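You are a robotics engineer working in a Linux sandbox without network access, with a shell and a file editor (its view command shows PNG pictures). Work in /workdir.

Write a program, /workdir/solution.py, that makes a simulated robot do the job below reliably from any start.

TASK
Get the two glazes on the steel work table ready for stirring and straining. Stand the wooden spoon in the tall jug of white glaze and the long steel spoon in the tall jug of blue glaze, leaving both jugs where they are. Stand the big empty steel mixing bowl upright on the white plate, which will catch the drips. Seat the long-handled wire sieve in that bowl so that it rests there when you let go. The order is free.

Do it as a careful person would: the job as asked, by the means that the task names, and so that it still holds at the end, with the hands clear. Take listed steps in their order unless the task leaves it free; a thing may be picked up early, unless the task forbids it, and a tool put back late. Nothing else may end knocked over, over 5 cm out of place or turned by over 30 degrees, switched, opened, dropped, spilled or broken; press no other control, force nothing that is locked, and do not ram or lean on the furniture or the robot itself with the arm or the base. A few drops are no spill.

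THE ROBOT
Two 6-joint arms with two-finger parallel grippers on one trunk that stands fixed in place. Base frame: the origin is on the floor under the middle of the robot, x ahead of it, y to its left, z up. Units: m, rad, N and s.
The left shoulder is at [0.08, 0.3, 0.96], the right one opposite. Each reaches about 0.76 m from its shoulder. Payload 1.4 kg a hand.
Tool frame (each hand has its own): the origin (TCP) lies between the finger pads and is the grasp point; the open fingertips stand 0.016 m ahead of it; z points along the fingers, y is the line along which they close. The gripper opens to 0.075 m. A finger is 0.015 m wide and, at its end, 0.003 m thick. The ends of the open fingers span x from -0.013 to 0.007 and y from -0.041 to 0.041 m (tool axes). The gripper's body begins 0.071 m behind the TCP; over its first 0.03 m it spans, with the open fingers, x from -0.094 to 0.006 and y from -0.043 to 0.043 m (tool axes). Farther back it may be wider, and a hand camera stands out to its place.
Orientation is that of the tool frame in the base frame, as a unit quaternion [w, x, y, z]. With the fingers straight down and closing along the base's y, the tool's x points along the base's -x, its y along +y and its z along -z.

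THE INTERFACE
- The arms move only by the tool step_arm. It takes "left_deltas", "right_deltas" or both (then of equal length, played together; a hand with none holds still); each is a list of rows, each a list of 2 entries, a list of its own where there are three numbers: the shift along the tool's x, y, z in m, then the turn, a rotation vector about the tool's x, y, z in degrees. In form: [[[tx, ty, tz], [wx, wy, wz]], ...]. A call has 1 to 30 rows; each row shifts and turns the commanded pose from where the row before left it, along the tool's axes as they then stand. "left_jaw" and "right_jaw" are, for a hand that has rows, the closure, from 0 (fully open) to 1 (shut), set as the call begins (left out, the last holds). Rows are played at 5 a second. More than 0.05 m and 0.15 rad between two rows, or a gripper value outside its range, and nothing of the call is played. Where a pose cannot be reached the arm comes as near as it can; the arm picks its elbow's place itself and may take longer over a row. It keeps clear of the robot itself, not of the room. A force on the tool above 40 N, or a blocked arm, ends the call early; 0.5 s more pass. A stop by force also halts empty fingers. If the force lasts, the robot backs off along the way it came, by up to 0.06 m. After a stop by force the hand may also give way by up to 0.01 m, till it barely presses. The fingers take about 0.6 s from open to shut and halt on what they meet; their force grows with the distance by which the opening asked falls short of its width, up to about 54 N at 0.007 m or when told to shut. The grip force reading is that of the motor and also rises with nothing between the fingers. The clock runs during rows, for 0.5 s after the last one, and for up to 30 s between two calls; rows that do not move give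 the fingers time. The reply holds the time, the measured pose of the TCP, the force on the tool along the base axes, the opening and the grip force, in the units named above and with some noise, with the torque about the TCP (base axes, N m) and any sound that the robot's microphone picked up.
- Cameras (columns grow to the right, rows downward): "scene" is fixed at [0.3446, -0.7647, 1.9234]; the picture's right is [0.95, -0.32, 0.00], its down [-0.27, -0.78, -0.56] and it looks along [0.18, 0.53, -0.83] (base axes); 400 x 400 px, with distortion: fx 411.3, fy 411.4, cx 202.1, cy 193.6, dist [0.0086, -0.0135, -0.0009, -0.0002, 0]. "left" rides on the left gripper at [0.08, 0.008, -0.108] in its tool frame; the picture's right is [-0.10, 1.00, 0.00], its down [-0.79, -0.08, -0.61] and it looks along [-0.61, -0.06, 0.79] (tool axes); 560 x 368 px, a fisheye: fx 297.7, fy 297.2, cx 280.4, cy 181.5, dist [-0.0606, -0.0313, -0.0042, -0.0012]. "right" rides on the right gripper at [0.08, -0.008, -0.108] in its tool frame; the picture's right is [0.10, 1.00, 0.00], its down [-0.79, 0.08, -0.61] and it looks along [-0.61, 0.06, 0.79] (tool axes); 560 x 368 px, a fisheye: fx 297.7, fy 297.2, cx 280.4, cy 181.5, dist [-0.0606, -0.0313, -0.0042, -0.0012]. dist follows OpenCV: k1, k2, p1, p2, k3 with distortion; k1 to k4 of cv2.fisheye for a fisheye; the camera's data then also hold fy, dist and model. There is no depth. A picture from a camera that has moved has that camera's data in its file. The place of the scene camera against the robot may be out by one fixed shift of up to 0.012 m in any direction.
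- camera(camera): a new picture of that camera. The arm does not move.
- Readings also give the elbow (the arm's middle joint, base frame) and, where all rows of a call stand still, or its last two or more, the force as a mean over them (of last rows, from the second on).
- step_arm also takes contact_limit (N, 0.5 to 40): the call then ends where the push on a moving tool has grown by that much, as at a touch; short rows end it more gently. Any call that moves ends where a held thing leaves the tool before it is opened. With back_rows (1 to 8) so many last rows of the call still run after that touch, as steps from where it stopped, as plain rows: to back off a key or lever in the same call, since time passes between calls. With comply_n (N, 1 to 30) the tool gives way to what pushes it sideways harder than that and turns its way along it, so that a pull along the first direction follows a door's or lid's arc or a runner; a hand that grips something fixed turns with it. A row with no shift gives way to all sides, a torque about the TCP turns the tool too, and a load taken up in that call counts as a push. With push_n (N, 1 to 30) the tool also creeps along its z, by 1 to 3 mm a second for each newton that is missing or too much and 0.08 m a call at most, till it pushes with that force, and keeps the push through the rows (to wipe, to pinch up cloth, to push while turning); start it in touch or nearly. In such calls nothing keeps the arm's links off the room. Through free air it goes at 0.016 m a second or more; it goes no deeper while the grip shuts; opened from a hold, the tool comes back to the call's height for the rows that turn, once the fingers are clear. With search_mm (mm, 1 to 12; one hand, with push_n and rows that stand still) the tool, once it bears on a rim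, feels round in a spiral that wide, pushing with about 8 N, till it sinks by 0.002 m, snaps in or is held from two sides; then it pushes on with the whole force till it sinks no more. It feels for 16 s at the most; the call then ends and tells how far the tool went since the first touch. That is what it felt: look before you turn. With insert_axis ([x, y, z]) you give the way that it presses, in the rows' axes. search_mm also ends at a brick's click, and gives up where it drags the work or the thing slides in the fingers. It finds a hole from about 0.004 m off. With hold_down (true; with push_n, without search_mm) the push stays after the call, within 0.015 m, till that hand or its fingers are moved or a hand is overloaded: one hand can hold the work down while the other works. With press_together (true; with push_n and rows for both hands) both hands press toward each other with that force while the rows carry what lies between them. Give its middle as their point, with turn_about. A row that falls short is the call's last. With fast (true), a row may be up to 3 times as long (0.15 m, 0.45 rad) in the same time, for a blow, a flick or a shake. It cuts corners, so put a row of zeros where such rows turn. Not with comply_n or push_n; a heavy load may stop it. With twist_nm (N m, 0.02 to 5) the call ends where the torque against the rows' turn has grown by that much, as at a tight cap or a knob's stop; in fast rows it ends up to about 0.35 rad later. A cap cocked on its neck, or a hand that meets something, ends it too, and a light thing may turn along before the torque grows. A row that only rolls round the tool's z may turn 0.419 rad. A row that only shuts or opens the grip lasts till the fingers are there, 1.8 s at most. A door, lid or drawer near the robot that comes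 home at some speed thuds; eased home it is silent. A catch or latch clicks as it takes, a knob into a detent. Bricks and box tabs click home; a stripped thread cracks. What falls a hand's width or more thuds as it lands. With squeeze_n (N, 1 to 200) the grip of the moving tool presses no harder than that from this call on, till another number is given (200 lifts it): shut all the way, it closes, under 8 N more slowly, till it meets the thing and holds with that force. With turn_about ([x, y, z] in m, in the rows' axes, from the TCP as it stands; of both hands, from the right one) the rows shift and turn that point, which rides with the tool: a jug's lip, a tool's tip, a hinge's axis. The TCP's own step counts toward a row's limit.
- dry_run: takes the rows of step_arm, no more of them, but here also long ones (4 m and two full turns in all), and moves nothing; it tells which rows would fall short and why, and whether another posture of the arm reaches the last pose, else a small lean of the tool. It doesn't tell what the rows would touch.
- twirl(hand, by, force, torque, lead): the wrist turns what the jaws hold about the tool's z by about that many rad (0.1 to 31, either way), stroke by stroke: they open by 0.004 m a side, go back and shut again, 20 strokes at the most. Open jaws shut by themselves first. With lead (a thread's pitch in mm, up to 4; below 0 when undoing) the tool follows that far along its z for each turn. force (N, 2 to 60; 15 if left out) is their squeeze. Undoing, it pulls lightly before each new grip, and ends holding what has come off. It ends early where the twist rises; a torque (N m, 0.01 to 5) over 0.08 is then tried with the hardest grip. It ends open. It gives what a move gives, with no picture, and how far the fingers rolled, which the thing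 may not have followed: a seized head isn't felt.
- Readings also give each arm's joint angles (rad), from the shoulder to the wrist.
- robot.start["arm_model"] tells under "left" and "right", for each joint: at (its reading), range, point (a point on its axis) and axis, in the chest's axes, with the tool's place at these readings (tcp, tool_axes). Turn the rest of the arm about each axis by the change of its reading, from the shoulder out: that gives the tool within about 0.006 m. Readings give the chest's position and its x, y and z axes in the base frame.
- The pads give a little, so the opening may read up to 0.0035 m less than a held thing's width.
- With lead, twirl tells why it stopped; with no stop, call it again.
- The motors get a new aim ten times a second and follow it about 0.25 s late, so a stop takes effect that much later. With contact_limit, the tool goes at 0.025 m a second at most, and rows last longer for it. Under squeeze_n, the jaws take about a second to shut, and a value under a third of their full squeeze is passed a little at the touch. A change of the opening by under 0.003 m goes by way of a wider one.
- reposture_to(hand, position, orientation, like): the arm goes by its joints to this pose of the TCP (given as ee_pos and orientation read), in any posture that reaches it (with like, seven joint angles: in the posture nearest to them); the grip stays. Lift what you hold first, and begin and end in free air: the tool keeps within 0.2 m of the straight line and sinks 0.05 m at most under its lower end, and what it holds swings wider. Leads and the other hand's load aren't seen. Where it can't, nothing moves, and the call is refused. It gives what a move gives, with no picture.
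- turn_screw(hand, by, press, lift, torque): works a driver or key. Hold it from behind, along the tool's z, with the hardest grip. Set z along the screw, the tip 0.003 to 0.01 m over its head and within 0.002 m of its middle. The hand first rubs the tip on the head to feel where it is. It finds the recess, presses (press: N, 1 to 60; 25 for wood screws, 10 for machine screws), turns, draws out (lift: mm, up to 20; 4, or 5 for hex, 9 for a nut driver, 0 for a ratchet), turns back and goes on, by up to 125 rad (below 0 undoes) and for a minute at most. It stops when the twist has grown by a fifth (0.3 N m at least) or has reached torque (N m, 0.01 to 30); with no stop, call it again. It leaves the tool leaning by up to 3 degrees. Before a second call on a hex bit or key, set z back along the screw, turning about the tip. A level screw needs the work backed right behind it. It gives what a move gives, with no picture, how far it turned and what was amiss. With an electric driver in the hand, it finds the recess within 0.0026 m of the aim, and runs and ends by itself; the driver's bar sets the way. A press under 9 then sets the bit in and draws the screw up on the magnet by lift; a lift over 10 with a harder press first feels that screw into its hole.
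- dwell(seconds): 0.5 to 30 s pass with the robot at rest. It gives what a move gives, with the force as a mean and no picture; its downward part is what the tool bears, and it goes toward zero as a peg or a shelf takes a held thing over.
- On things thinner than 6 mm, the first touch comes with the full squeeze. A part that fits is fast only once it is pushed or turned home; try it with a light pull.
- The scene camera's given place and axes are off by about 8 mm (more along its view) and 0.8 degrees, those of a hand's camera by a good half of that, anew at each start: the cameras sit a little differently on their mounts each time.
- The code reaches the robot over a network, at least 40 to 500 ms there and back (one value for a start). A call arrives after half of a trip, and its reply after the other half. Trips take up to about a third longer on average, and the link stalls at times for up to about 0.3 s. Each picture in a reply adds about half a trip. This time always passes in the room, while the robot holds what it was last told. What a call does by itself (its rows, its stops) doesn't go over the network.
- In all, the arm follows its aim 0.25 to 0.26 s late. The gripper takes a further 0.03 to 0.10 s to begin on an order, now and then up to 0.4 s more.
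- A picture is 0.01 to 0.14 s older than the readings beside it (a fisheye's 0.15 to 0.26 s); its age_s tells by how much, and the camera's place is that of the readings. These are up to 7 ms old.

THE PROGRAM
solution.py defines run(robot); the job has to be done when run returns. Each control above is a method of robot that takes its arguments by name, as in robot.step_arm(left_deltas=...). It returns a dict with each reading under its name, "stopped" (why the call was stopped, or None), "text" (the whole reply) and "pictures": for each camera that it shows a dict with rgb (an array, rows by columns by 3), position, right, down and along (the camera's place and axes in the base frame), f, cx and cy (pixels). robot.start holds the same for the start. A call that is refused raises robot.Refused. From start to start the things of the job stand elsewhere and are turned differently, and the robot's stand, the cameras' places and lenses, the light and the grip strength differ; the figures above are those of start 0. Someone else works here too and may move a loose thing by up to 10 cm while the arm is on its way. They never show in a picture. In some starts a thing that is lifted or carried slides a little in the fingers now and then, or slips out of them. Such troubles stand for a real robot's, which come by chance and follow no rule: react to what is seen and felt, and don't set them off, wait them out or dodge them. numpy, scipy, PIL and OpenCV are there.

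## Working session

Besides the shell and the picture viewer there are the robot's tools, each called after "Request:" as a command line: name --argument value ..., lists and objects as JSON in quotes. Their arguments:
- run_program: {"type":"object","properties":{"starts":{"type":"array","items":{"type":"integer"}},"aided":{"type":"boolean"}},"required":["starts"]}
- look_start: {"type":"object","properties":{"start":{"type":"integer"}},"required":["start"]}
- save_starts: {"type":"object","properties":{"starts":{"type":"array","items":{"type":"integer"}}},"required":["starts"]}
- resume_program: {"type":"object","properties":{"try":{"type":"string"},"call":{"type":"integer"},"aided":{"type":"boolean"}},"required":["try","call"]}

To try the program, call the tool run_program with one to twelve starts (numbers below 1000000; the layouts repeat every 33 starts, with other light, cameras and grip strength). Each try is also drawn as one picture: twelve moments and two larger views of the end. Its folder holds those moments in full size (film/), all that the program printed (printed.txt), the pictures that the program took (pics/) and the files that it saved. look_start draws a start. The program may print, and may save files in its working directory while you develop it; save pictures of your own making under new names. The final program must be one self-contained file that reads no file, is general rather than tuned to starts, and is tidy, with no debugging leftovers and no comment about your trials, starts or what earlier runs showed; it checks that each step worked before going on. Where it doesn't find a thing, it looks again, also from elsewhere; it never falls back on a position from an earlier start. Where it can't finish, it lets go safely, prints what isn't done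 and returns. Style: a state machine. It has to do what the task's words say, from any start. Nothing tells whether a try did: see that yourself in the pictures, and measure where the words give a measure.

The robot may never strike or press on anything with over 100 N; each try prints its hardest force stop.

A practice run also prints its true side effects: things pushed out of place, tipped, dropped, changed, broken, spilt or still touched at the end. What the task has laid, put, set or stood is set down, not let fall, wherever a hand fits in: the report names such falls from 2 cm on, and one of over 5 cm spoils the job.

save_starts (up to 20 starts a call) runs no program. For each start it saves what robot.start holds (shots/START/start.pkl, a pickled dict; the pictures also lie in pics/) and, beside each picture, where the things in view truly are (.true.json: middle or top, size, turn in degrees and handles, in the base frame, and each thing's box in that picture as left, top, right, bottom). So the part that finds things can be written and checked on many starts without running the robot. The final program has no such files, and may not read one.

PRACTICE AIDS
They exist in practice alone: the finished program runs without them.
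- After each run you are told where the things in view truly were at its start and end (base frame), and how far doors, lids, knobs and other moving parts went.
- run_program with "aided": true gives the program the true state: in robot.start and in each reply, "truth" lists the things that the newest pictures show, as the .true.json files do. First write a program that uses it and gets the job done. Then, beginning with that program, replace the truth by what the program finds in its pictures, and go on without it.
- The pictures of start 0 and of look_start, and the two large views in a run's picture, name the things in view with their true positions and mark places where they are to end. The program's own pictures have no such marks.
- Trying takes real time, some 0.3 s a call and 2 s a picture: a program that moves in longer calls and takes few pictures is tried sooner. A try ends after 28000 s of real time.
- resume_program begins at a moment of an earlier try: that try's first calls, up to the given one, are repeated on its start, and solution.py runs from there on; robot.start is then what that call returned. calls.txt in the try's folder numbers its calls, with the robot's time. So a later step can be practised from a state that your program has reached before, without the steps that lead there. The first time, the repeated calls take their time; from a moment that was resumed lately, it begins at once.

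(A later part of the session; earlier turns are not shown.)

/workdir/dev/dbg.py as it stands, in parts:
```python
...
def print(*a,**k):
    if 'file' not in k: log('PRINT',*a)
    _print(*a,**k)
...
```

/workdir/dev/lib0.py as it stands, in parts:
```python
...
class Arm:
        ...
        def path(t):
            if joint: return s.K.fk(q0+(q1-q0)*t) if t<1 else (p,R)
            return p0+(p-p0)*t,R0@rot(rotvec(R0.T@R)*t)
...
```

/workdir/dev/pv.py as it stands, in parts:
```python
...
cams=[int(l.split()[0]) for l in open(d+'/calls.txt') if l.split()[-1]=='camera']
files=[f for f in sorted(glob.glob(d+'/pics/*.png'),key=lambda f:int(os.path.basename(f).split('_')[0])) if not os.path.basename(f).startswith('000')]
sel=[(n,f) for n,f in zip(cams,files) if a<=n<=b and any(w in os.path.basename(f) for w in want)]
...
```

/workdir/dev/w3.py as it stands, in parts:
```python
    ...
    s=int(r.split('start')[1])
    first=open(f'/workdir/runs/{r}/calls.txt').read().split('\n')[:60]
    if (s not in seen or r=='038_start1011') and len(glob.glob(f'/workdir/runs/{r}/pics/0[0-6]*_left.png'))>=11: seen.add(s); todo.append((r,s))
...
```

View /tmp/end046.png

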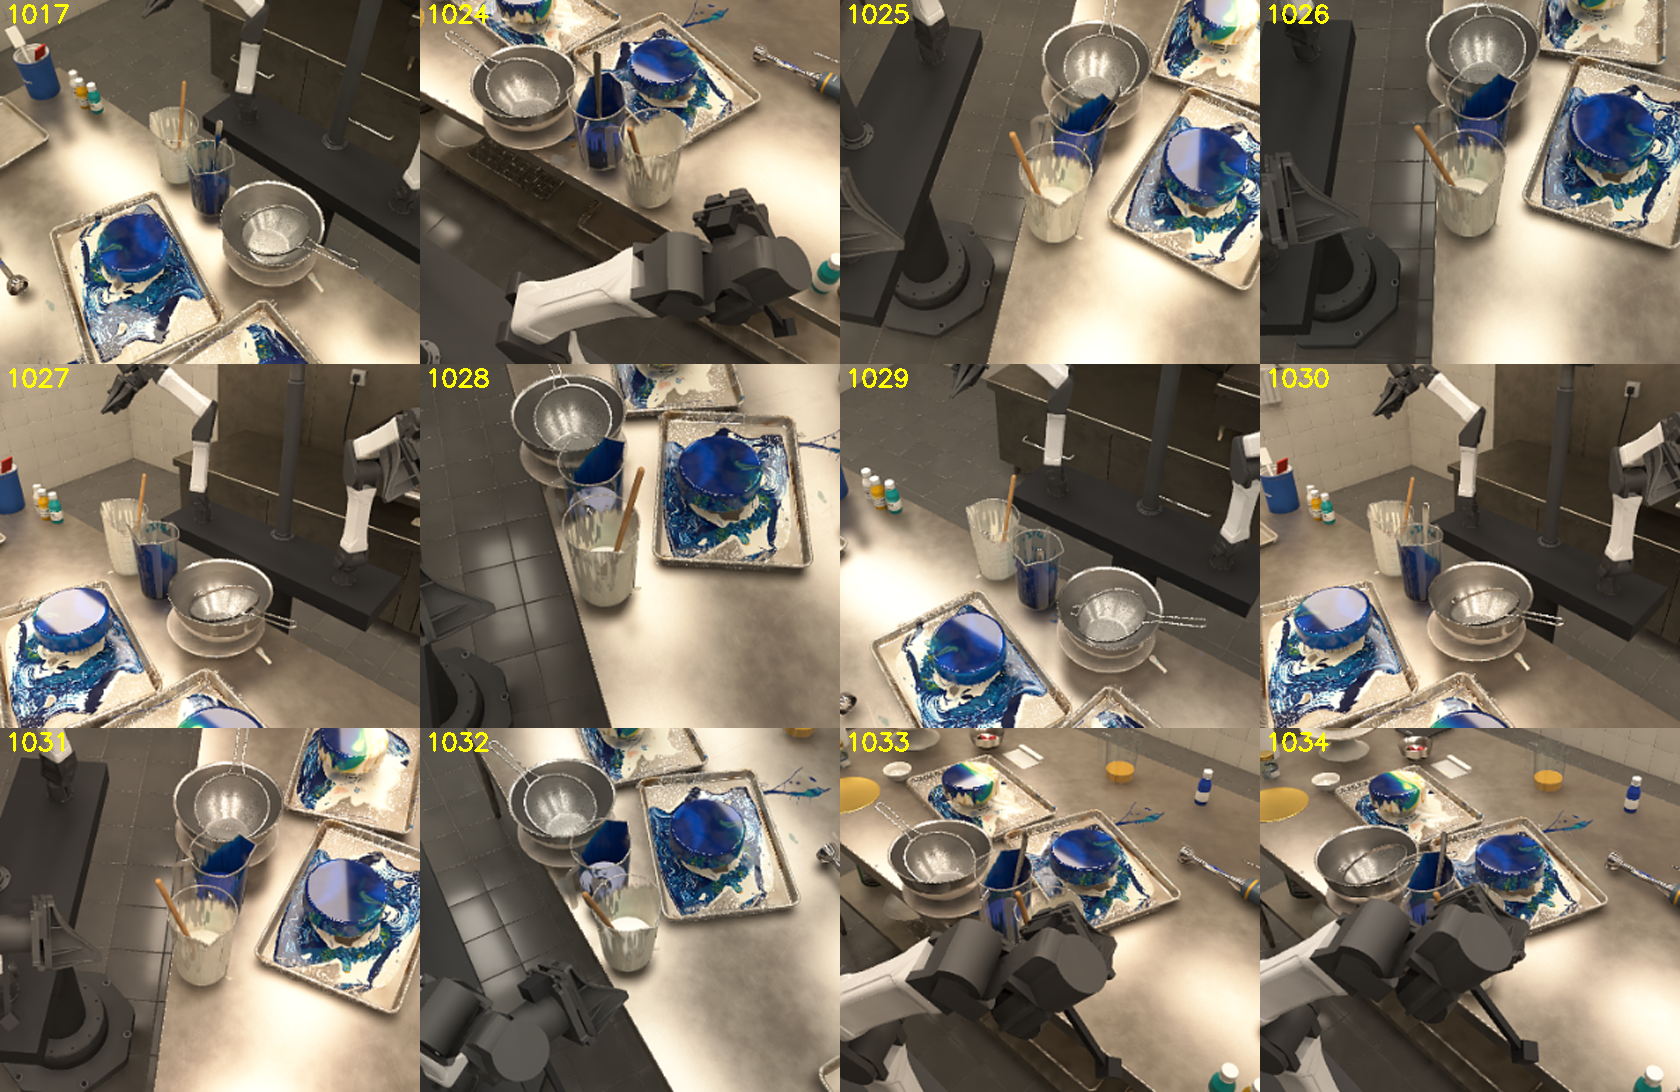

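Request:
run_program --starts '[1035,1036,1037,1038,1039,1040,1041,1042,1043,1044,1045,1046]'

```text
start 1035: the program ran to its end; ended at 581 s after 287 calls; force stops 0; side effects: none; picture: runs/047_start1035/film.png
truly, at the start (base frame, m): wooden spoon middle [0.46, -0.43, 0.908], turned 90.0 degrees; white glaze jug middle [0.482, -0.201, 1.002], turned -75.0 degrees; serving spoon middle [0.52, -0.45, 0.911], turned 90.0 degrees; blue glaze jug middle [0.492, -0.068, 1.0], turned 16.0 degrees; steel mixing bowl middle [0.65, -0.45, 0.962], turned 90.0 degrees; plate top [0.515, 0.16, 0.905], turned 90.0 degrees; sieve middle [0.425, 0.481, 0.946], turned -177.0 degrees; white plate middle [0.515, 0.16, 0.913], turned 90.0 degrees; teal gel colour middle [0.478, -0.647, 0.956], turned 85.0 degrees; large sponge crumb middle [0.492, 0.012, 0.904], turned 110.0 degrees; lid middle [0.478, -0.647, 1.008], turned 85.0 degrees; egg yellow gel colour middle [0.49, -0.699, 0.956], turned 100.0 degrees; white gel colour middle [0.478, -0.751, 0.956], turned 115.0 degrees
truly, at the end (base frame, m): wooden spoon middle [0.444, -0.212, 1.048], turned -5.0 degrees; white glaze jug middle [0.482, -0.201, 1.002], turned -75.0 degrees; serving spoon middle [0.474, -0.081, 1.034], turned 26.0 degrees; blue glaze jug middle [0.492, -0.067, 1.0], turned 16.0 degrees; steel mixing bowl middle [0.517, 0.167, 0.967], turned 139.0 degrees; sieve middle [0.483, 0.236, 0.99], turned 112.0 degrees; lid middle [0.478, -0.647, 1.008], turned 85.0 degrees; teal gel colour middle [0.478, -0.647, 0.956], turned 85.0 degrees; lid middle [0.478, -0.751, 1.008], turned 115.0 degrees

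start 1036: the program ran to its end; ended at 557 s after 310 calls; force stops 0; side effects: none; picture: runs/047_start1036/film.png
truly, at the start (base frame, m): wooden spoon middle [0.46, -0.38, 0.908], turned 90.0 degrees; white glaze jug middle [0.482, -0.151, 1.002], turned -75.0 degrees; serving spoon middle [0.52, -0.4, 0.911], turned 90.0 degrees; blue glaze jug middle [0.492, -0.018, 1.0], turned 16.0 degrees; steel mixing bowl middle [0.65, -0.4, 0.962], turned 90.0 degrees; plate top [0.515, 0.21, 0.905], turned 90.0 degrees; sieve middle [0.483, 0.527, 0.946], turned -91.0 degrees; teal gel colour middle [0.478, -0.597, 0.956], turned 85.0 degrees; white plate middle [0.515, 0.21, 0.913], turned 90.0 degrees; egg yellow gel colour middle [0.49, -0.649, 0.956], turned 100.0 degrees; lid middle [0.478, -0.597, 1.008], turned 85.0 degrees; white gel colour middle [0.478, -0.701, 0.956], turned 115.0 degrees; lid middle [0.49, -0.649, 1.008], turned 100.0 degrees; lid middle [0.478, -0.701, 1.008], turned 115.0 degrees; red rubber spatula middle [0.534, -0.817, 1.02], turned 101.0 degrees; utensil crock middle [0.54, -0.84, 0.98], turned 90.0 degrees
truly, at the end (base frame, m): wooden spoon middle [0.446, -0.166, 1.047], turned 3.0 degrees; white glaze jug middle [0.482, -0.151, 1.002], turned -75.0 degrees; serving spoon middle [0.477, -0.036, 1.033], turned 37.0 degrees; blue glaze jug middle [0.492, -0.018, 1.0], turned 16.0 degrees; steel mixing bowl middle [0.516, 0.214, 0.967], turned 159.0 degrees; plate top [0.515, 0.21, 0.905], turned 90.0 degrees; sieve middle [0.485, 0.284, 0.99], turned 111.0 degrees; lid middle [0.478, -0.597, 1.008], turned 85.0 degrees; lid middle [0.49, -0.649, 1.008], turned 100.0 degrees; lid middle [0.478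, -0.701, 1.008], turned 115.0 degrees; teal gel colour middle [0.478, -0.597, 0.956], turned 85.0 degrees; egg yellow gel colour middle [0.49, -0.649, 0.956], turned 100.0 degrees
AIM: the sieve is not where it was

start 1037: the program ran to its end; ended at 669 s after 325 calls; force stops 0; side effects: none; picture: runs/047_start1037/film.png
truly, at the start (base frame, m): wooden spoon middle [0.51, -0.38, 0.908], turned 90.0 degrees; white glaze jug middle [0.532, -0.151, 1.002], turned -75.0 degrees; serving spoon middle [0.57, -0.4, 0.911], turned 90.0 degrees; blue glaze jug middle [0.542, -0.018, 1.0], turned 16.0 degrees; steel mixing bowl middle [0.7, -0.4, 0.962], turned 90.0 degrees; plate top [0.565, 0.21, 0.905], turned 90.0 degrees; sieve middle [0.578, 0.468, 0.946], turned -176.0 degrees; teal gel colour middle [0.528, -0.597, 0.956], turned 85.0 degrees; white plate middle [0.565, 0.21, 0.913], turned 90.0 degrees; egg yellow gel colour middle [0.54, -0.649, 0.956], turned 100.0 degrees; lid middle [0.528, -0.597, 1.008], turned 85.0 degrees; white gel colour middle [0.528, -0.701, 0.956], turned 115.0 degrees; lid middle [0.54, -0.649, 1.008], turned 100.0 degrees; lid middle [0.528, -0.701, 1.008], turned 115.0 degrees; large sponge crumb middle [0.542, 0.062, 0.904], turned 110.0 degrees; red rubber spatula middle [0.584, -0.817, 1.02], turned 101.0 degrees
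truly, at the end (base frame, m): wooden spoon middle [0.495, -0.175, 1.048], turned 10.0 degrees; white glaze jug middle [0.532, -0.151, 1.002], turned -75.0 degrees; serving spoon middle [0.593, -0.003, 1.033], turned -152.0 degrees; blue glaze jug middle [0.542, -0.018, 1.0], turned 16.0 degrees; steel mixing bowl middle [0.559, 0.212, 0.967], turned 125.0 degrees; plate top [0.565, 0.21, 0.905], turned 90.0 degrees; sieve middle [0.53, 0.285, 0.99], turned 118.0 degrees; lid middle [0.528, -0.597, 1.008], turned 85.0 degrees; lid middle [0.54, -0.649, 1.008], turned 100.0 degrees; lid middle [0.528, -0.701, 1.008], turned 115.0 degrees; teal gel colour middle [0.528, -0.597, 0.956], turned 85.0 degrees
CARRY: stopped in row 11 (right hand): the held thing left the tool; the commanded pose is now the measured one

start 1038: the program ran to its end; ended at 615 s after 288 calls; force stops 0; side effects: none; picture: runs/047_start1038/film.png
truly, at the start (base frame, m): wooden spoon middle [0.46, -0.43, 0.908], turned 90.0 degrees; white glaze jug middle [0.482, -0.201, 1.002], turned -75.0 degrees; griddle stand middle [-1.065, -0.272, 0.325], turned 90.0 degrees; serving spoon middle [0.52, -0.45, 0.911], turned 90.0 degrees; blue glaze jug middle [0.492, -0.068, 1.0], turned 16.0 degrees; steel mixing bowl middle [0.65, -0.45, 0.962], turned 90.0 degrees; plate top [0.515, 0.16, 0.905], turned 90.0 degrees; sieve middle [0.524, 0.496, 0.946], turned -178.0 degrees; white plate middle [0.515, 0.16, 0.913], turned 90.0 degrees; teal gel colour middle [0.478, -0.647, 0.956], turned 85.0 degrees; large sponge crumb middle [0.492, 0.012, 0.904], turned 110.0 degrees; lid middle [0.478, -0.647, 1.008], turned 85.0 degrees; egg yellow gel colour middle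 [0.49, -0.699, 0.956], turned 100.0 degrees; lid middle [0.49, -0.699, 1.008], turned 100.0 degrees; white gel colour middle [0.478, -0.751, 0.956], turned 115.0 degrees; lid middle [0.478, -0.751, 1.008], turned 115.0 degrees
truly, at the end (base frame, m): wooden spoon middle [0.445, -0.213, 1.048], turned -8.0 degrees; white glaze jug middle [0.482, -0.201, 1.002], turned -75.0 degrees; griddle stand middle [-1.065, -0.272, 0.325], turned 90.0 degrees; serving spoon middle [0.543, -0.061, 1.032], turned -167.0 degrees; blue glaze jug middle [0.492, -0.068, 1.0], turned 16.0 degrees; steel mixing bowl middle [0.523, 0.164, 0.967], turned 147.0 degrees; plate top [0.515, 0.16, 0.905], turned 90.0 degrees; sieve middle [0.499, 0.237, 0.99], turned 102.0 degrees; lid middle [0.478, -0.647, 1.008], turned 85.0 degrees; lid middle [0.49, -0.699, 1.008], turned 100.0 degrees; teal gel colour middle [0.478, -0.647, 0.956], turned 85.0 degrees; lid middle [0.478, -0.751, 1.008], turned 115.0 degrees

start 1039: the program ran to its end; ended at 510 s after 282 calls; force stops 0; side effects: none; picture: runs/047_start1039/film.png
truly, at the start (base frame, m): wooden spoon middle [0.46, -0.43, 0.908], turned 90.0 degrees; white glaze jug middle [0.482, -0.201, 1.002], turned -75.0 degrees; griddle stand middle [-1.065, -0.272, 0.325], turned 90.0 degrees; serving spoon middle [0.52, -0.45, 0.911], turned 90.0 degrees; blue glaze jug middle [0.492, -0.068, 1.0], turned 16.0 degrees; steel mixing bowl middle [0.65, -0.45, 0.962], turned 90.0 degrees; plate top [0.515, 0.16, 0.905], turned 90.0 degrees; sieve middle [0.517, 0.498, 0.946], turned -91.0 degrees; white plate middle [0.515, 0.16, 0.913], turned 90.0 degrees; teal gel colour middle [0.478, -0.647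, 0.956], turned 85.0 degrees; large sponge crumb middle [0.492, 0.012, 0.904], turned 110.0 degrees; lid middle [0.478, -0.647, 1.008], turned 85.0 degrees; egg yellow gel colour middle [0.49, -0.699, 0.956], turned 100.0 degrees; lid middle [0.49, -0.699, 1.008], turned 100.0 degrees; white gel colour middle [0.478, -0.751, 0.956], turned 115.0 degrees; lid middle [0.478, -0.751, 1.008], turned 115.0 degrees
truly, at the end (base frame, m): wooden spoon middle [0.445, -0.215, 1.048], turned -6.0 degrees; white glaze jug middle [0.482, -0.201, 1.002], turned -75.0 degrees; griddle stand middle [-1.065, -0.272, 0.325], turned 90.0 degrees; serving spoon middle [0.476, -0.081, 1.033], turned 33.0 degrees; blue glaze jug middle [0.492, -0.068, 1.0], turned 16.0 degrees; steel mixing bowl middle [0.516, 0.166, 0.967], turned 129.0 degrees; plate top [0.515, 0.16, 0.905], turned 90.0 degrees; sieve middle [0.479, 0.094, 0.991], turned -120.0 degrees; lid middle [0.478, -0.647, 1.008], turned 85.0 degrees; lid middle [0.49, -0.699, 1.008], turned 100.0 degrees; teal gel colour middle [0.478, -0.647, 0.956], turned 85.0 degrees; lid middle [0.478, -0.751, 1.008], turned 115.0 degrees

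start 1040: the program ran to its end; ended at 509 s after 277 calls; force stops 0; side effects: none; picture: runs/047_start1040/film.png
truly, at the start (base frame, m): wooden spoon middle [0.46, -0.43, 0.908], turned 90.0 degrees; white glaze jug middle [0.482, -0.201, 1.002], turned -75.0 degrees; griddle stand middle [-1.065, -0.272, 0.325], turned 90.0 degrees; serving spoon middle [0.52, -0.45, 0.911], turned 90.0 degrees; blue glaze jug middle [0.492, -0.068, 1.0], turned 16.0 degrees; steel mixing bowl middle [0.65, -0.45, 0.962], turned 90.0 degrees; plate top [0.515, 0.16, 0.905], turned 90.0 degrees; sieve middle [0.431, 0.467, 0.946], turned -170.0 degrees; white plate middle [0.515, 0.16, 0.913], turned 90.0 degrees; teal gel colour middle [0.478, -0.647, 0.956], turned 85.0 degrees; large sponge crumb middle [0.492, 0.012, 0.904], turned 110.0 degrees; lid middle [0.478, -0.647, 1.008], turned 85.0 degrees; egg yellow gel colour middle [0.49, -0.699, 0.956], turned 100.0 degrees; lid middle [0.49, -0.699, 1.008], turned 100.0 degrees; white gel colour middle [0.478, -0.751, 0.956], turned 115.0 degrees; lid middle [0.478, -0.751, 1.008], turned 115.0 degrees
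truly, at the end (base frame, m): wooden spoon middle [0.442, -0.222, 1.05], turned -2.0 degrees; white glaze jug middle [0.482, -0.201, 1.002], turned -75.0 degrees; griddle stand middle [-1.065, -0.272, 0.325], turned 90.0 degrees; serving spoon middle [0.47, -0.079, 1.035], turned 24.0 degrees; blue glaze jug middle [0.492, -0.068, 1.0], turned 16.0 degrees; steel mixing bowl middle [0.519, 0.17, 0.967], turned 135.0 degrees; plate top [0.515, 0.16, 0.905], turned 90.0 degrees; sieve middle [0.491, 0.247, 0.991], turned 106.0 degrees; lid middle [0.478, -0.647, 1.008], turned 85.0 degrees; lid middle [0.49, -0.699, 1.008], turned 100.0 degrees; teal gel colour middle [0.478, -0.647, 0.956], turned 85.0 degrees; lid middle [0.478, -0.751, 1.008], turned 115.0 degrees

start 1041: the program ran to its end; ended at 734 s after 318 calls; force stops 0; side effects: none; picture: runs/047_start1041/film.png
truly, at the start (base frame, m): wooden spoon middle [0.46, -0.43, 0.908], turned 90.0 degrees; white glaze jug middle [0.482, -0.201, 1.002], turned -75.0 degrees; serving spoon middle [0.52, -0.45, 0.911], turned 90.0 degrees; blue glaze jug middle [0.492, -0.068, 1.0], turned 16.0 degrees; steel mixing bowl middle [0.65, -0.45, 0.962], turned 90.0 degrees; plate top [0.515, 0.16, 0.905], turned 90.0 degrees; sieve middle [0.426, 0.496, 0.946], turned 168.0 degrees; white plate middle [0.515, 0.16, 0.913], turned 90.0 degrees; teal gel colour middle [0.478, -0.647, 0.956], turned 85.0 degrees; large sponge crumb middle [0.492, 0.012, 0.904], turned 110.0 degrees; lid middle [0.478, -0.647, 1.008], turned 85.0 degrees; egg yellow gel colour middle [0.49, -0.699, 0.956], turned 100.0 degrees; white gel colour middle [0.478, -0.751, 0.956], turned 115.0 degrees
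truly, at the end (base frame, m): wooden spoon middle [0.441, -0.209, 1.05], turned 10.0 degrees; white glaze jug middle [0.482, -0.201, 1.002], turned -75.0 degrees; serving spoon middle [0.481, -0.08, 1.031], turned 36.0 degrees; blue glaze jug middle [0.492, -0.067, 1.0], turned 16.0 degrees; steel mixing bowl middle [0.516, 0.17, 0.967], turned 147.0 degrees; plate top [0.515, 0.16, 0.905], turned 90.0 degrees; sieve middle [0.512, 0.252, 0.991], turned 88.0 degrees; lid middle [0.478, -0.647, 1.008], turned 85.0 degrees; teal gel colour middle [0.478, -0.647, 0.956], turned 85.0 degrees; lid middle [0.478, -0.751, 1.008], turned 115.0 degrees
CARRY: stopped in row 13 (right hand): the held thing left the tool; the commanded pose is now the measured one

start 1042: the program ran to its end; ended at 659 s after 325 calls; force stops 0; side effects: none; picture: runs/047_start1042/film.png
truly, at the start (base frame, m): wooden spoon middle [0.46, -0.43, 0.908], turned 90.0 degrees; white glaze jug middle [0.482, -0.201, 1.002], turned -75.0 degrees; serving spoon middle [0.52, -0.45, 0.911], turned 90.0 degrees; blue glaze jug middle [0.492, -0.068, 1.0], turned 16.0 degrees; steel mixing bowl middle [0.65, -0.45, 0.962], turned 90.0 degrees; plate top [0.515, 0.16, 0.905], turned 90.0 degrees; sieve middle [0.471, 0.479, 0.946], turned -93.0 degrees; white plate middle [0.515, 0.16, 0.913], turned 90.0 degrees; teal gel colour middle [0.478, -0.647, 0.956], turned 85.0 degrees; large sponge crumb middle [0.492, 0.012, 0.904], turned 110.0 degrees; lid middle [0.478, -0.647, 1.008], turned 85.0 degrees; egg yellow gel colour middle [0.49, -0.699, 0.956], turned 100.0 degrees; lid middle [0.49, -0.699, 1.008], turned 100.0 degrees; white gel colour middle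 [0.478, -0.751, 0.956], turned 115.0 degrees; lid middle [0.478, -0.751, 1.008], turned 115.0 degrees
truly, at the end (base frame, m): wooden spoon middle [0.443, -0.215, 1.049], turned 5.0 degrees; white glaze jug middle [0.482, -0.201, 1.002], turned -75.0 degrees; serving spoon middle [0.538, -0.049, 1.031], turned -154.0 degrees; blue glaze jug middle [0.492, -0.068, 1.0], turned 16.0 degrees; steel mixing bowl middle [0.516, 0.17, 0.967], turned 133.0 degrees; sieve middle [0.474, 0.097, 0.991], turned -126.0 degrees; lid middle [0.478, -0.647, 1.008], turned 85.0 degrees; lid middle [0.49, -0.699, 1.008], turned 100.0 degrees; teal gel colour middle [0.478, -0.647, 0.956], turned 85.0 degrees; lid middle [0.478, -0.751, 1.008], turned 115.0 degrees
ALIGN: no way to set the steel spoon down as it is held

start 1043: the program ran to its end; ended at 621 s after 281 calls; force stops 0; side effects: none; picture: runs/047_start1043/film.png
truly, at the start (base frame, m): wooden spoon middle [0.46, -0.43, 0.908], turned 90.0 degrees; white glaze jug middle [0.482, -0.201, 1.002], turned -75.0 degrees; serving spoon middle [0.52, -0.45, 0.911], turned 90.0 degrees; blue glaze jug middle [0.492, -0.068, 1.0], turned 16.0 degrees; steel mixing bowl middle [0.65, -0.45, 0.962], turned 90.0 degrees; plate top [0.515, 0.16, 0.905], turned 90.0 degrees; sieve middle [0.429, 0.479, 0.946], turned -160.0 degrees; white plate middle [0.515, 0.16, 0.913], turned 90.0 degrees; teal gel colour middle [0.478, -0.647, 0.956], turned 85.0 degrees; large sponge crumb middle [0.492, 0.012, 0.904], turned 110.0 degrees; lid middle [0.478, -0.647, 1.008], turned 85.0 degrees; egg yellow gel colour middle [0.49, -0.699, 0.956], turned 100.0 degrees; lid middle [0.49, -0.699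, 1.008], turned 100.0 degrees; white gel colour middle [0.478, -0.751, 0.956], turned 115.0 degrees; lid middle [0.478, -0.751, 1.008], turned 115.0 degrees
truly, at the end (base frame, m): wooden spoon middle [0.465, -0.216, 1.036], turned -8.0 degrees; white glaze jug middle [0.482, -0.201, 1.002], turned -75.0 degrees; serving spoon middle [0.472, -0.077, 1.034], turned 24.0 degrees; blue glaze jug middle [0.492, -0.068, 1.0], turned 16.0 degrees; steel mixing bowl middle [0.518, 0.164, 0.967], turned 128.0 degrees; plate top [0.515, 0.16, 0.905], turned 90.0 degrees; sieve middle [0.479, 0.236, 0.991], turned 114.0 degrees; lid middle [0.478, -0.647, 1.008], turned 85.0 degrees; lid middle [0.49, -0.699, 1.008], turned 100.0 degrees; teal gel colour middle [0.478, -0.647, 0.956], turned 85.0 degrees; lid middle [0.478, -0.751, 1.008], turned 115.0 degrees

start 1044: the program ran to its end; ended at 1044 s after 514 calls; force stops 0; side effects: none; picture: runs/047_start1044/film.png
truly, at the start (base frame, m): wooden spoon middle [0.46, -0.43, 0.908], turned 90.0 degrees; white glaze jug middle [0.482, -0.201, 1.002], turned -75.0 degrees; serving spoon middle [0.52, -0.45, 0.911], turned 90.0 degrees; blue glaze jug middle [0.492, -0.068, 1.0], turned 16.0 degrees; steel mixing bowl middle [0.65, -0.45, 0.962], turned 90.0 degrees; plate top [0.515, 0.16, 0.905], turned 90.0 degrees; sieve middle [0.537, 0.48, 0.946], turned -89.0 degrees; white plate middle [0.515, 0.16, 0.913], turned 90.0 degrees; teal gel colour middle [0.478, -0.647, 0.956], turned 85.0 degrees; large sponge crumb middle [0.492, 0.012, 0.904], turned 110.0 degrees; lid middle [0.478, -0.647, 1.008], turned 85.0 degrees; egg yellow gel colour middle [0.49, -0.699, 0.956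], turned 100.0 degrees; lid middle [0.49, -0.699, 1.008], turned 100.0 degrees; white gel colour middle [0.478, -0.751, 0.956], turned 115.0 degrees
truly, at the end (base frame, m): wooden spoon middle [0.439, -0.213, 1.051], turned 1.0 degrees; white glaze jug middle [0.482, -0.201, 1.002], turned -75.0 degrees; serving spoon middle [0.466, 0.0, 0.907], turned 8.0 degrees; blue glaze jug middle [0.492, -0.068, 1.0], turned 16.0 degrees; steel mixing bowl middle [0.518, 0.171, 0.967], turned 132.0 degrees; sieve middle [0.48, 0.099, 0.991], turned -122.0 degrees; lid middle [0.478, -0.647, 1.008], turned 85.0 degrees; lid middle [0.49, -0.699, 1.008], turned 100.0 degrees; teal gel colour middle [0.478, -0.647, 0.956], turned 85.0 degrees; lid middle [0.478, -0.751, 1.008], turned 115.0 degrees
CARRY: stopped in row 8 (right hand): the held thing left the tool; the commanded pose is now the measured one
LOCATE: the steel spoon is nowhere to be seen
LOCATE: the steel spoon is nowhere to be seen
LOCATE: the steel spoon is nowhere to be seen
Not done: the steel spoon is not seen in the blue jug.

start 1045: the program ran to its end; ended at 1019 s after 521 calls; force stops 0; side effects: serving spoon on the floor; serving spoon was dropped, not set down; picture: runs/047_start1045/film.png
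truly, at the start (base frame, m): wooden spoon middle [0.46, -0.38, 0.908], turned 90.0 degrees; white glaze jug middle [0.482, -0.151, 1.002], turned -75.0 degrees; serving spoon middle [0.52, -0.4, 0.911], turned 90.0 degrees; blue glaze jug middle [0.492, -0.018, 1.0], turned 16.0 degrees; steel mixing bowl middle [0.65, -0.4, 0.962], turned 90.0 degrees; sieve middle [0.477, 0.522, 0.946], turned 86.0 degrees; teal gel colour middle [0.478, -0.597, 0.956], turned 85.0 degrees; white plate middle [0.515, 0.21, 0.913], turned 90.0 degrees; egg yellow gel colour middle [0.49, -0.649, 0.956], turned 100.0 degrees; white gel colour middle [0.478, -0.701, 0.956], turned 115.0 degrees; lid middle [0.478, -0.597, 1.008], turned 85.0 degrees; lid middle [0.49, -0.649, 1.008], turned 100.0 degrees; lid middle [0.478, -0.701, 1.008], turned 115.0 degrees; red rubber spatula middle [0.534, -0.817, 1.02], turned 101.0 degrees; utensil crock middle [0.54, -0.84, 0.98], turned 90.0 degrees; white rubber spatula middle [0.547, -0.863, 1.02], turned 99.0 degrees
truly, at the end (base frame, m): wooden spoon middle [0.442, -0.173, 1.05], turned -8.0 degrees; white glaze jug middle [0.482, -0.15, 1.002], turned -74.0 degrees; serving spoon middle [0.246, -0.106, 0.011], turned 81.0 degrees; blue glaze jug middle [0.492, -0.018, 1.0], turned 16.0 degrees; steel mixing bowl middle [0.51, 0.218, 0.967], turned 63.0 degrees; sieve middle [0.51, 0.301, 0.991], turned 93.0 degrees; lid middle [0.478, -0.597, 1.008], turned 85.0 degrees; lid middle [0.49, -0.649, 1.008], turned 100.0 degrees; lid middle [0.478, -0.701, 1.008], turned 115.0 degrees; teal gel colour middle [0.478, -0.597, 0.956], turned 85.0 degrees
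CARRY: the mixing bowl has slipped out
LOCATE: the steel spoon is nowhere to be seen
LOCATE: the steel spoon is nowhere to be seen
LOCATE: the steel spoon is nowhere to be seen
Not done: the steel spoon is not seen in the blue jug.

start 1046: the program ran to its end; ended at 631 s after 314 calls; force stops 0; side effects: none; picture: runs/047_start1046/film.png
truly, at the start (base frame, m): wooden spoon middle [0.46, -0.43, 0.908], turned 90.0 degrees; white glaze jug middle [0.482, -0.201, 1.002], turned -75.0 degrees; serving spoon middle [0.52, -0.45, 0.911], turned 90.0 degrees; blue glaze jug middle [0.492, -0.068, 1.0], turned 16.0 degrees; steel mixing bowl middle [0.65, -0.45, 0.962], turned 90.0 degrees; plate top [0.515, 0.16, 0.905], turned 90.0 degrees; sieve middle [0.527, 0.495, 0.946], turned 89.0 degrees; white plate middle [0.515, 0.16, 0.913], turned 90.0 degrees; teal gel colour middle [0.478, -0.647, 0.956], turned 85.0 degrees; large sponge crumb middle [0.492, 0.012, 0.904], turned 110.0 degrees; lid middle [0.478, -0.647, 1.008], turned 85.0 degrees; egg yellow gel colour middle [0.49, -0.699, 0.956], turned 100.0 degrees; lid middle [0.49, -0.699, 1.008], turned 100.0 degrees; white gel colour middle [0.478, -0.751, 0.956], turned 115.0 degrees; lid middle [0.478, -0.751, 1.008], turned 115.0 degrees
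truly, at the end (base frame, m): wooden spoon middle [0.465, -0.211, 1.036], turned -1.0 degrees; white glaze jug middle [0.482, -0.201, 1.002], turned -75.0 degrees; serving spoon middle [0.478, -0.085, 1.033], turned 35.0 degrees; blue glaze jug middle [0.492, -0.068, 1.0], turned 16.0 degrees; steel mixing bowl middle [0.513, 0.172, 0.967], turned 154.0 degrees; plate top [0.515, 0.16, 0.905], turned 90.0 degrees; sieve middle [0.515, 0.256, 0.992], turned 93.0 degrees; lid middle [0.478, -0.647, 1.008], turned 85.0 degrees; lid middle [0.49, -0.699, 1.008], turned 100.0 degrees; teal gel colour middle [0.478, -0.647, 0.956], turned 85.0 degrees; lid middle [0.478, -0.751, 1.008], turned 115.0 degrees
truly, parts that move: blender key slides from 0 (shut) to 2 (open) mm: -0 at the start, -0 to -0 on the way, -0 at the end
AIM: the mixing bowl is not where it was
```

View /workdir/runs/047_start1045/film.png

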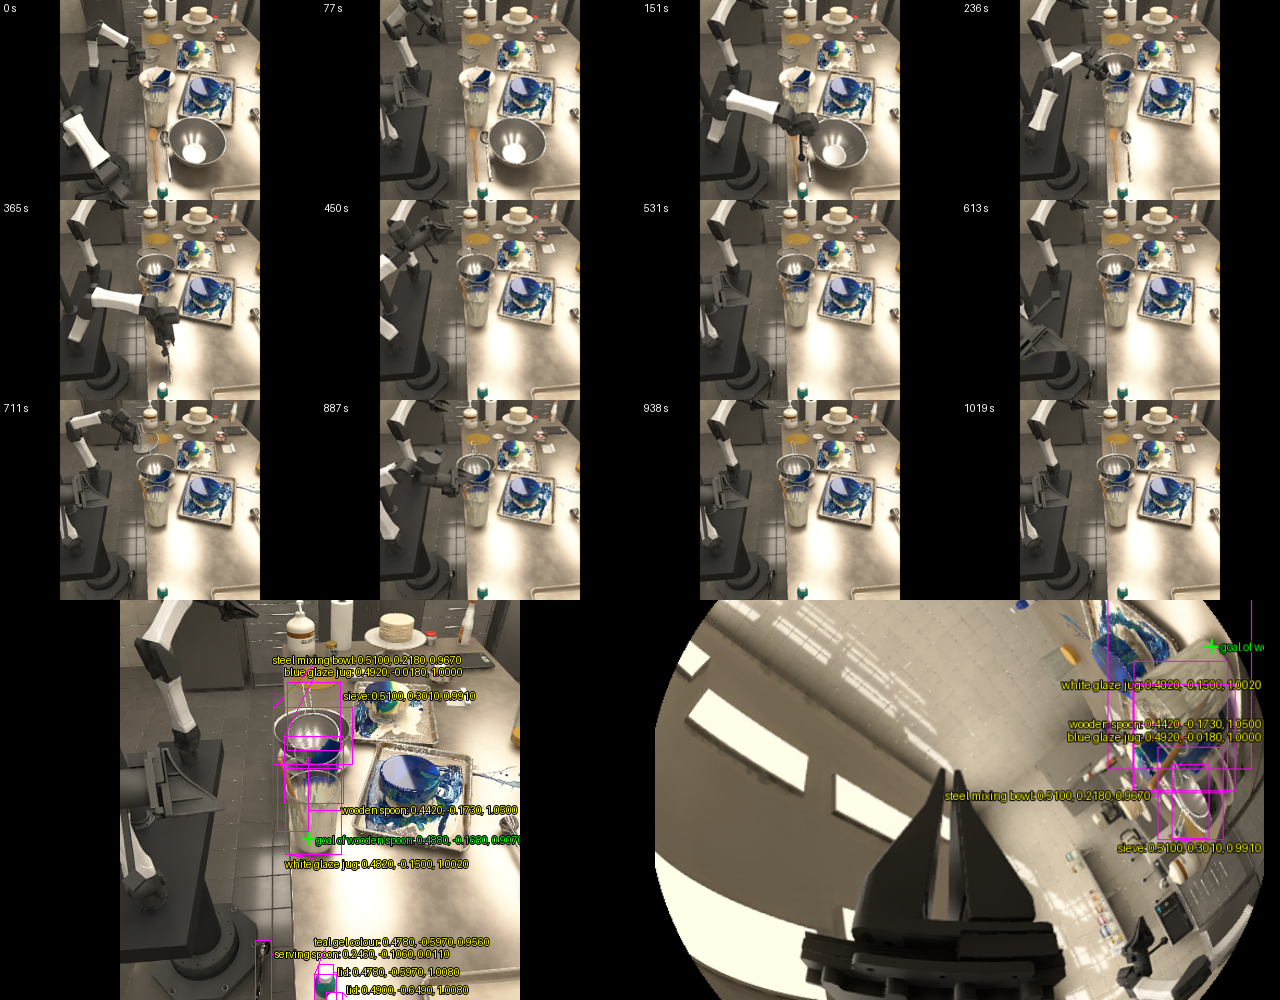

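View /workdir/runs/047_start1044/film.png

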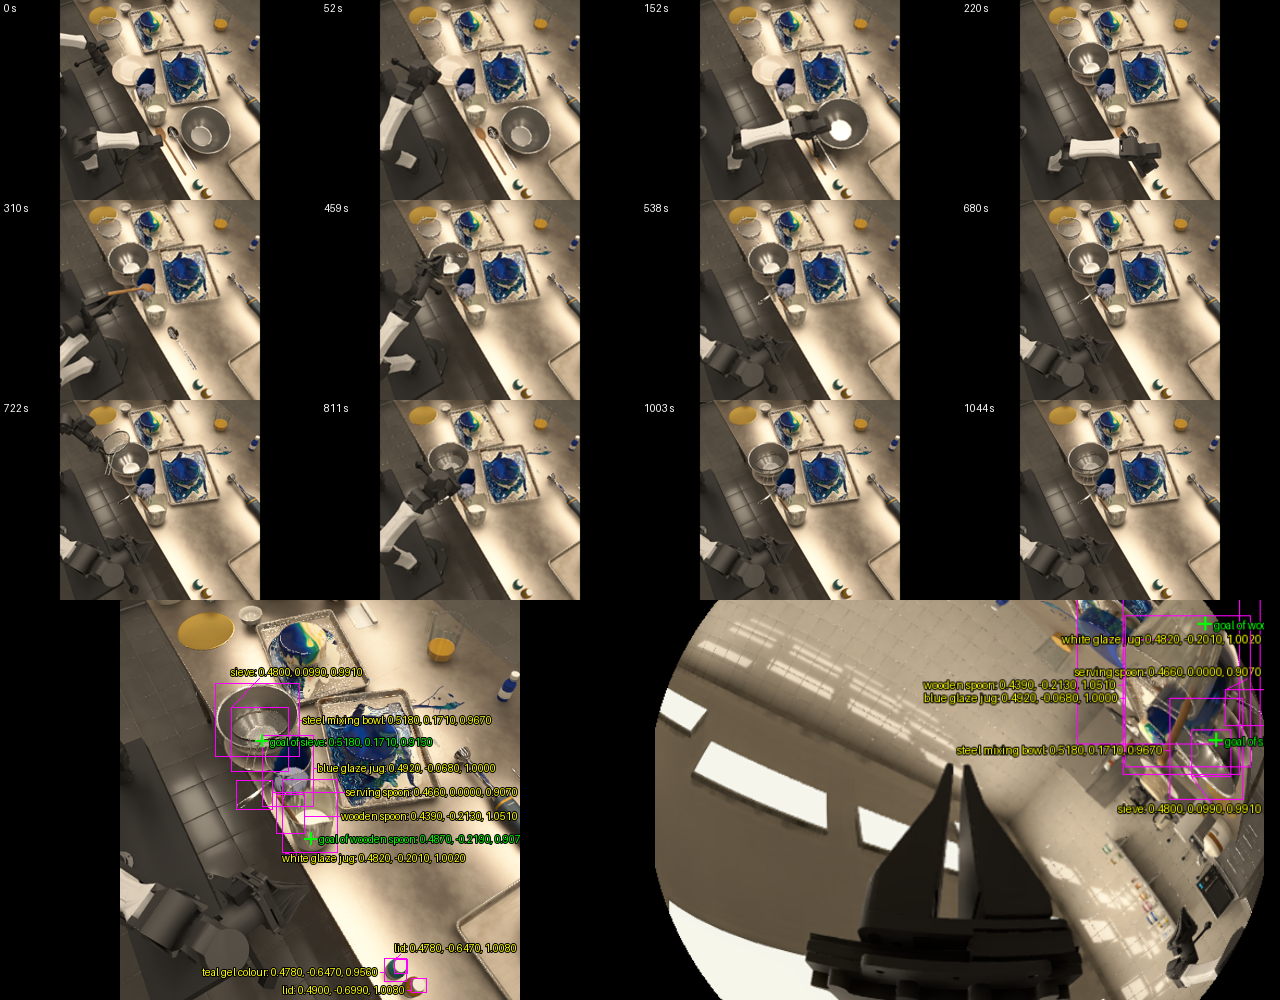

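```bash
cd /workdir/runs/047_start1045; sed -n 55,100p calls.txt | cut -c1-110; ls pics | sort -n | sed -n 28,60p | tr '\n' ' '
```

```text
55 138.4 s camera
56 138.8 s camera
57 141.4 s step_arm
58 142.8 s step_arm
59 143.0 s camera
60 143.4 s camera
61 145.2 s step_arm
62 147.1 s step_arm
63 149.0 s step_arm
64 151.2 s step_arm
65 154.6 s step_arm
66 156.6 s step_arm
67 158.2 s step_arm
68 161.8 s step_arm
69 162.1 s camera
70 164.5 s step_arm
71 164.8 s camera
72 169.3 s step_arm
73 169.6 s camera
74 171.7 s step_arm
75 172.0 s camera
76 176.5 s step_arm
77 176.8 s camera
78 179.1 s step_arm
79 179.3 s camera
80 185.3 s step_arm
81 185.6 s camera
82 186.0 s camera
83 186.4 s camera
84 193.3 s step_arm
85 194.7 s step_arm
86 196.1 s step_arm
87 196.3 s camera
88 196.8 s camera
89 199.1 s step_arm
90 200.5 s step_arm
91 200.8 s camera
92 201.2 s camera
93 203.4 s step_arm
94 205.2 s step_arm
95 207.2 s step_arm
96 210.6 s step_arm
97 216.6 s step_arm
98 216.8 s camera
99 217.2 s camera
100 220.8 s step_arm
032_right.png 035_right.json 035_right.png 040_left.json 040_left.png 042_left.json 042_left.png 045_left.json 045_left.png 047_left.json 047_left.png 050_left.json 050_left.png 052_left.json 052_left.png 055_left.json 055_left.png 057_left.json 057_left.png 060_left.json 060_left.png 062_left.json 062_left.png 065_scene.json 065_scene.png 071_right.json 071_right.png 072_scene.json 072_scene.png 075_right.json 075_right.png 076_scene.json 076_scene.png 
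```

```bash
cd /workdir/dev; cat > /tmp/tl.py <<'EOF'
import sys,glob,os,cv2,numpy as np
d='/workdir/runs/'+sys.argv[1]; t0,t1=map(float,sys.argv[2:4]); n=int(sys.argv[4]) if len(sys.argv)>4 else 4
C=[l.split() for l in open(d+'/calls.txt')]
cams=[c for c in C if c[-1]=='camera']
files=[f for f in sorted(glob.glob(d+'/pics/*.png'),key=lambda f:int(os.path.basename(f).split('_')[0])) if not os.path.basename(f).startswith('000')]
T=[]
for c,f in zip(cams,files):
    if t0<=float(c[1])<=t1:
        a=cv2.imread(f); a=a[16:384] if a.shape[0]==400 else a[:,80:480]
        a=a.copy(); cv2.putText(a,'%s %s %s'%(c[0],c[1],os.path.basename(f)[:-4]),(3,16),0,0.55,(0,255,255),2); T.append(a)
print(' '.join('%s:%s%s'%(c[0],c[1],'c' if c[-1]=='camera' else '') for c in C if c[0].isdigit() and t0<=float(c[1])<=t1))
while len(T)%n: T.append(T[0]*0)
cv2.imwrite('/tmp/tl.png',np.vstack([np.hstack(T[i:i+n]) for i in range(0,len(T),n)]))
EOF
python3 /tmp/tl.py 047_start1045 356 412
```

```text
168:359.9 169:361.4 170:361.6c 171:362.1c 172:364.4 173:364.7c 174:365.1c 175:366.9 176:368.3 177:369.6 178:371.4 179:374.2 180:376.2 181:381.2 182:383.1 183:385.5 184:388.5 185:388.8c 186:391.1 187:391.4c 188:395.9 189:396.2c 190:398.3 191:398.6c 192:403.1 193:403.4c 194:405.7 195:406.0c 196:411.7 197:411.9c
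```

View /tmp/tl.png

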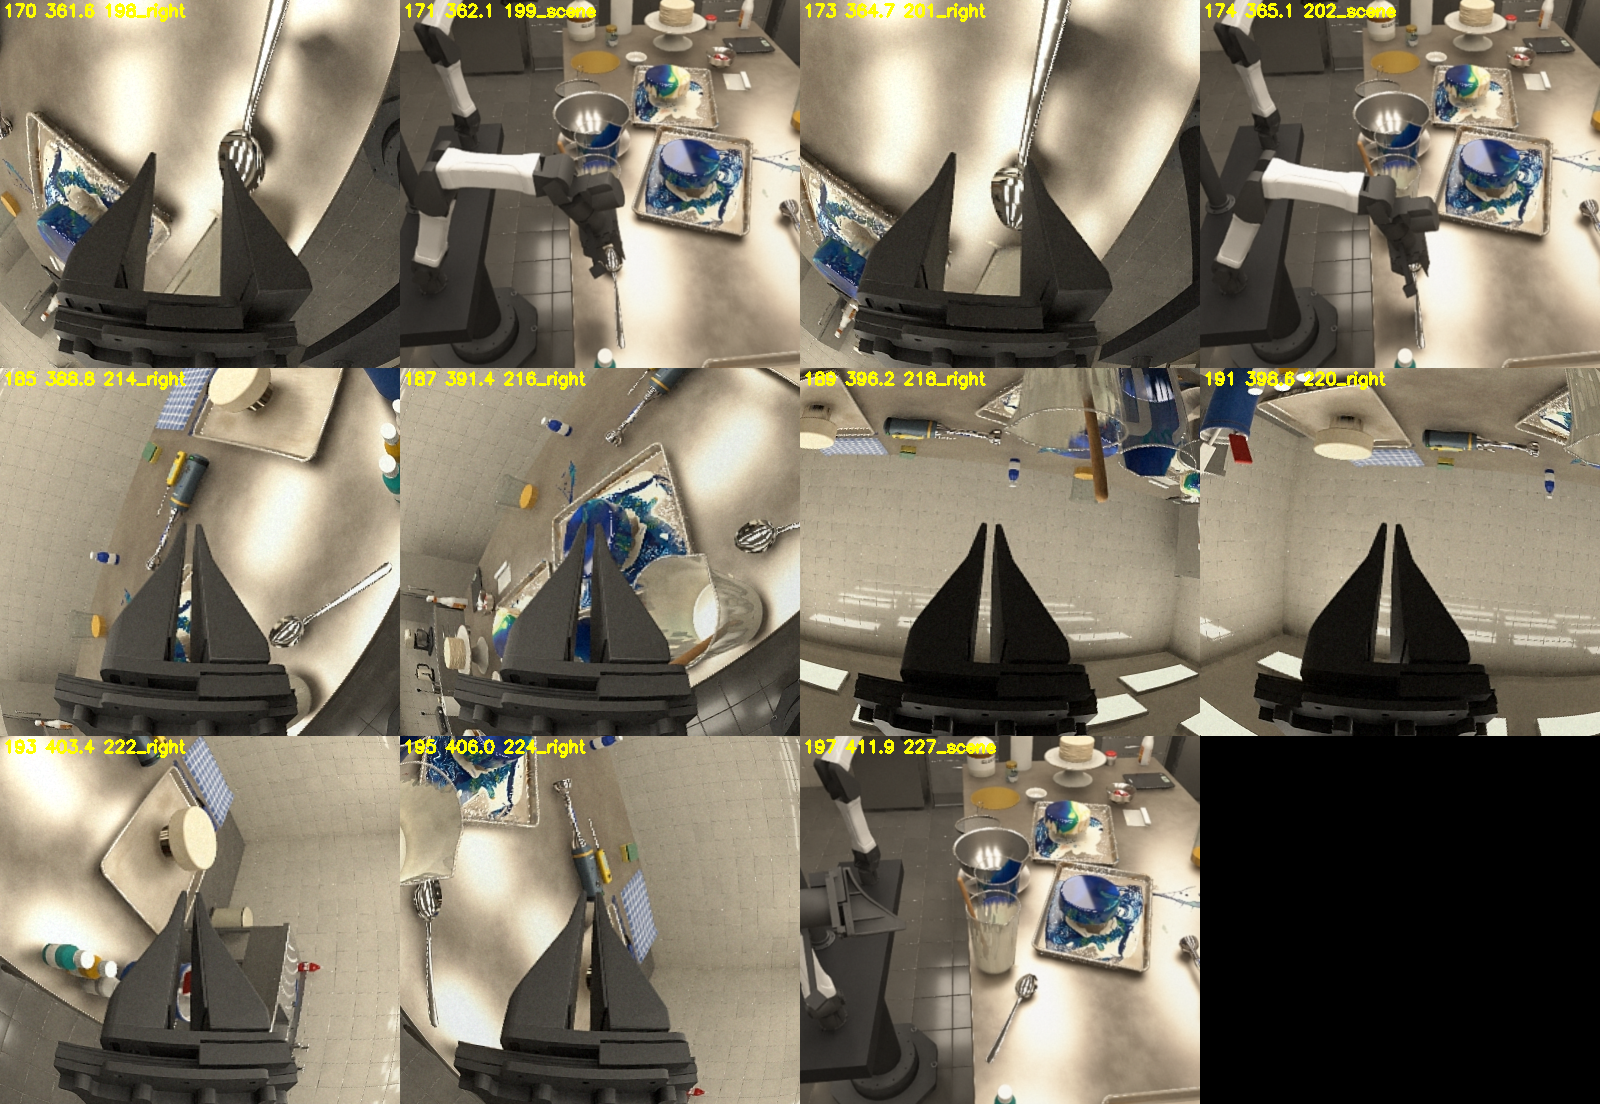

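```bash
cd /workdir/dev; python3 /tmp/tl.py 047_start1045 424 470
```

```text
203:424.2c 204:426.6 205:426.9c 206:427.3c 207:429.1 208:430.6 209:432.0 210:433.8 211:436.4 212:438.4 213:441.9 214:448.9 215:449.9 216:450.2c 217:450.6c 218:451.0c 219:453.7 220:454.0c 221:454.4c 222:454.8c 223:457.0 224:457.2c 225:457.7c 226:458.1c 227:460.8 228:464.1 229:466.7 230:468.4
```

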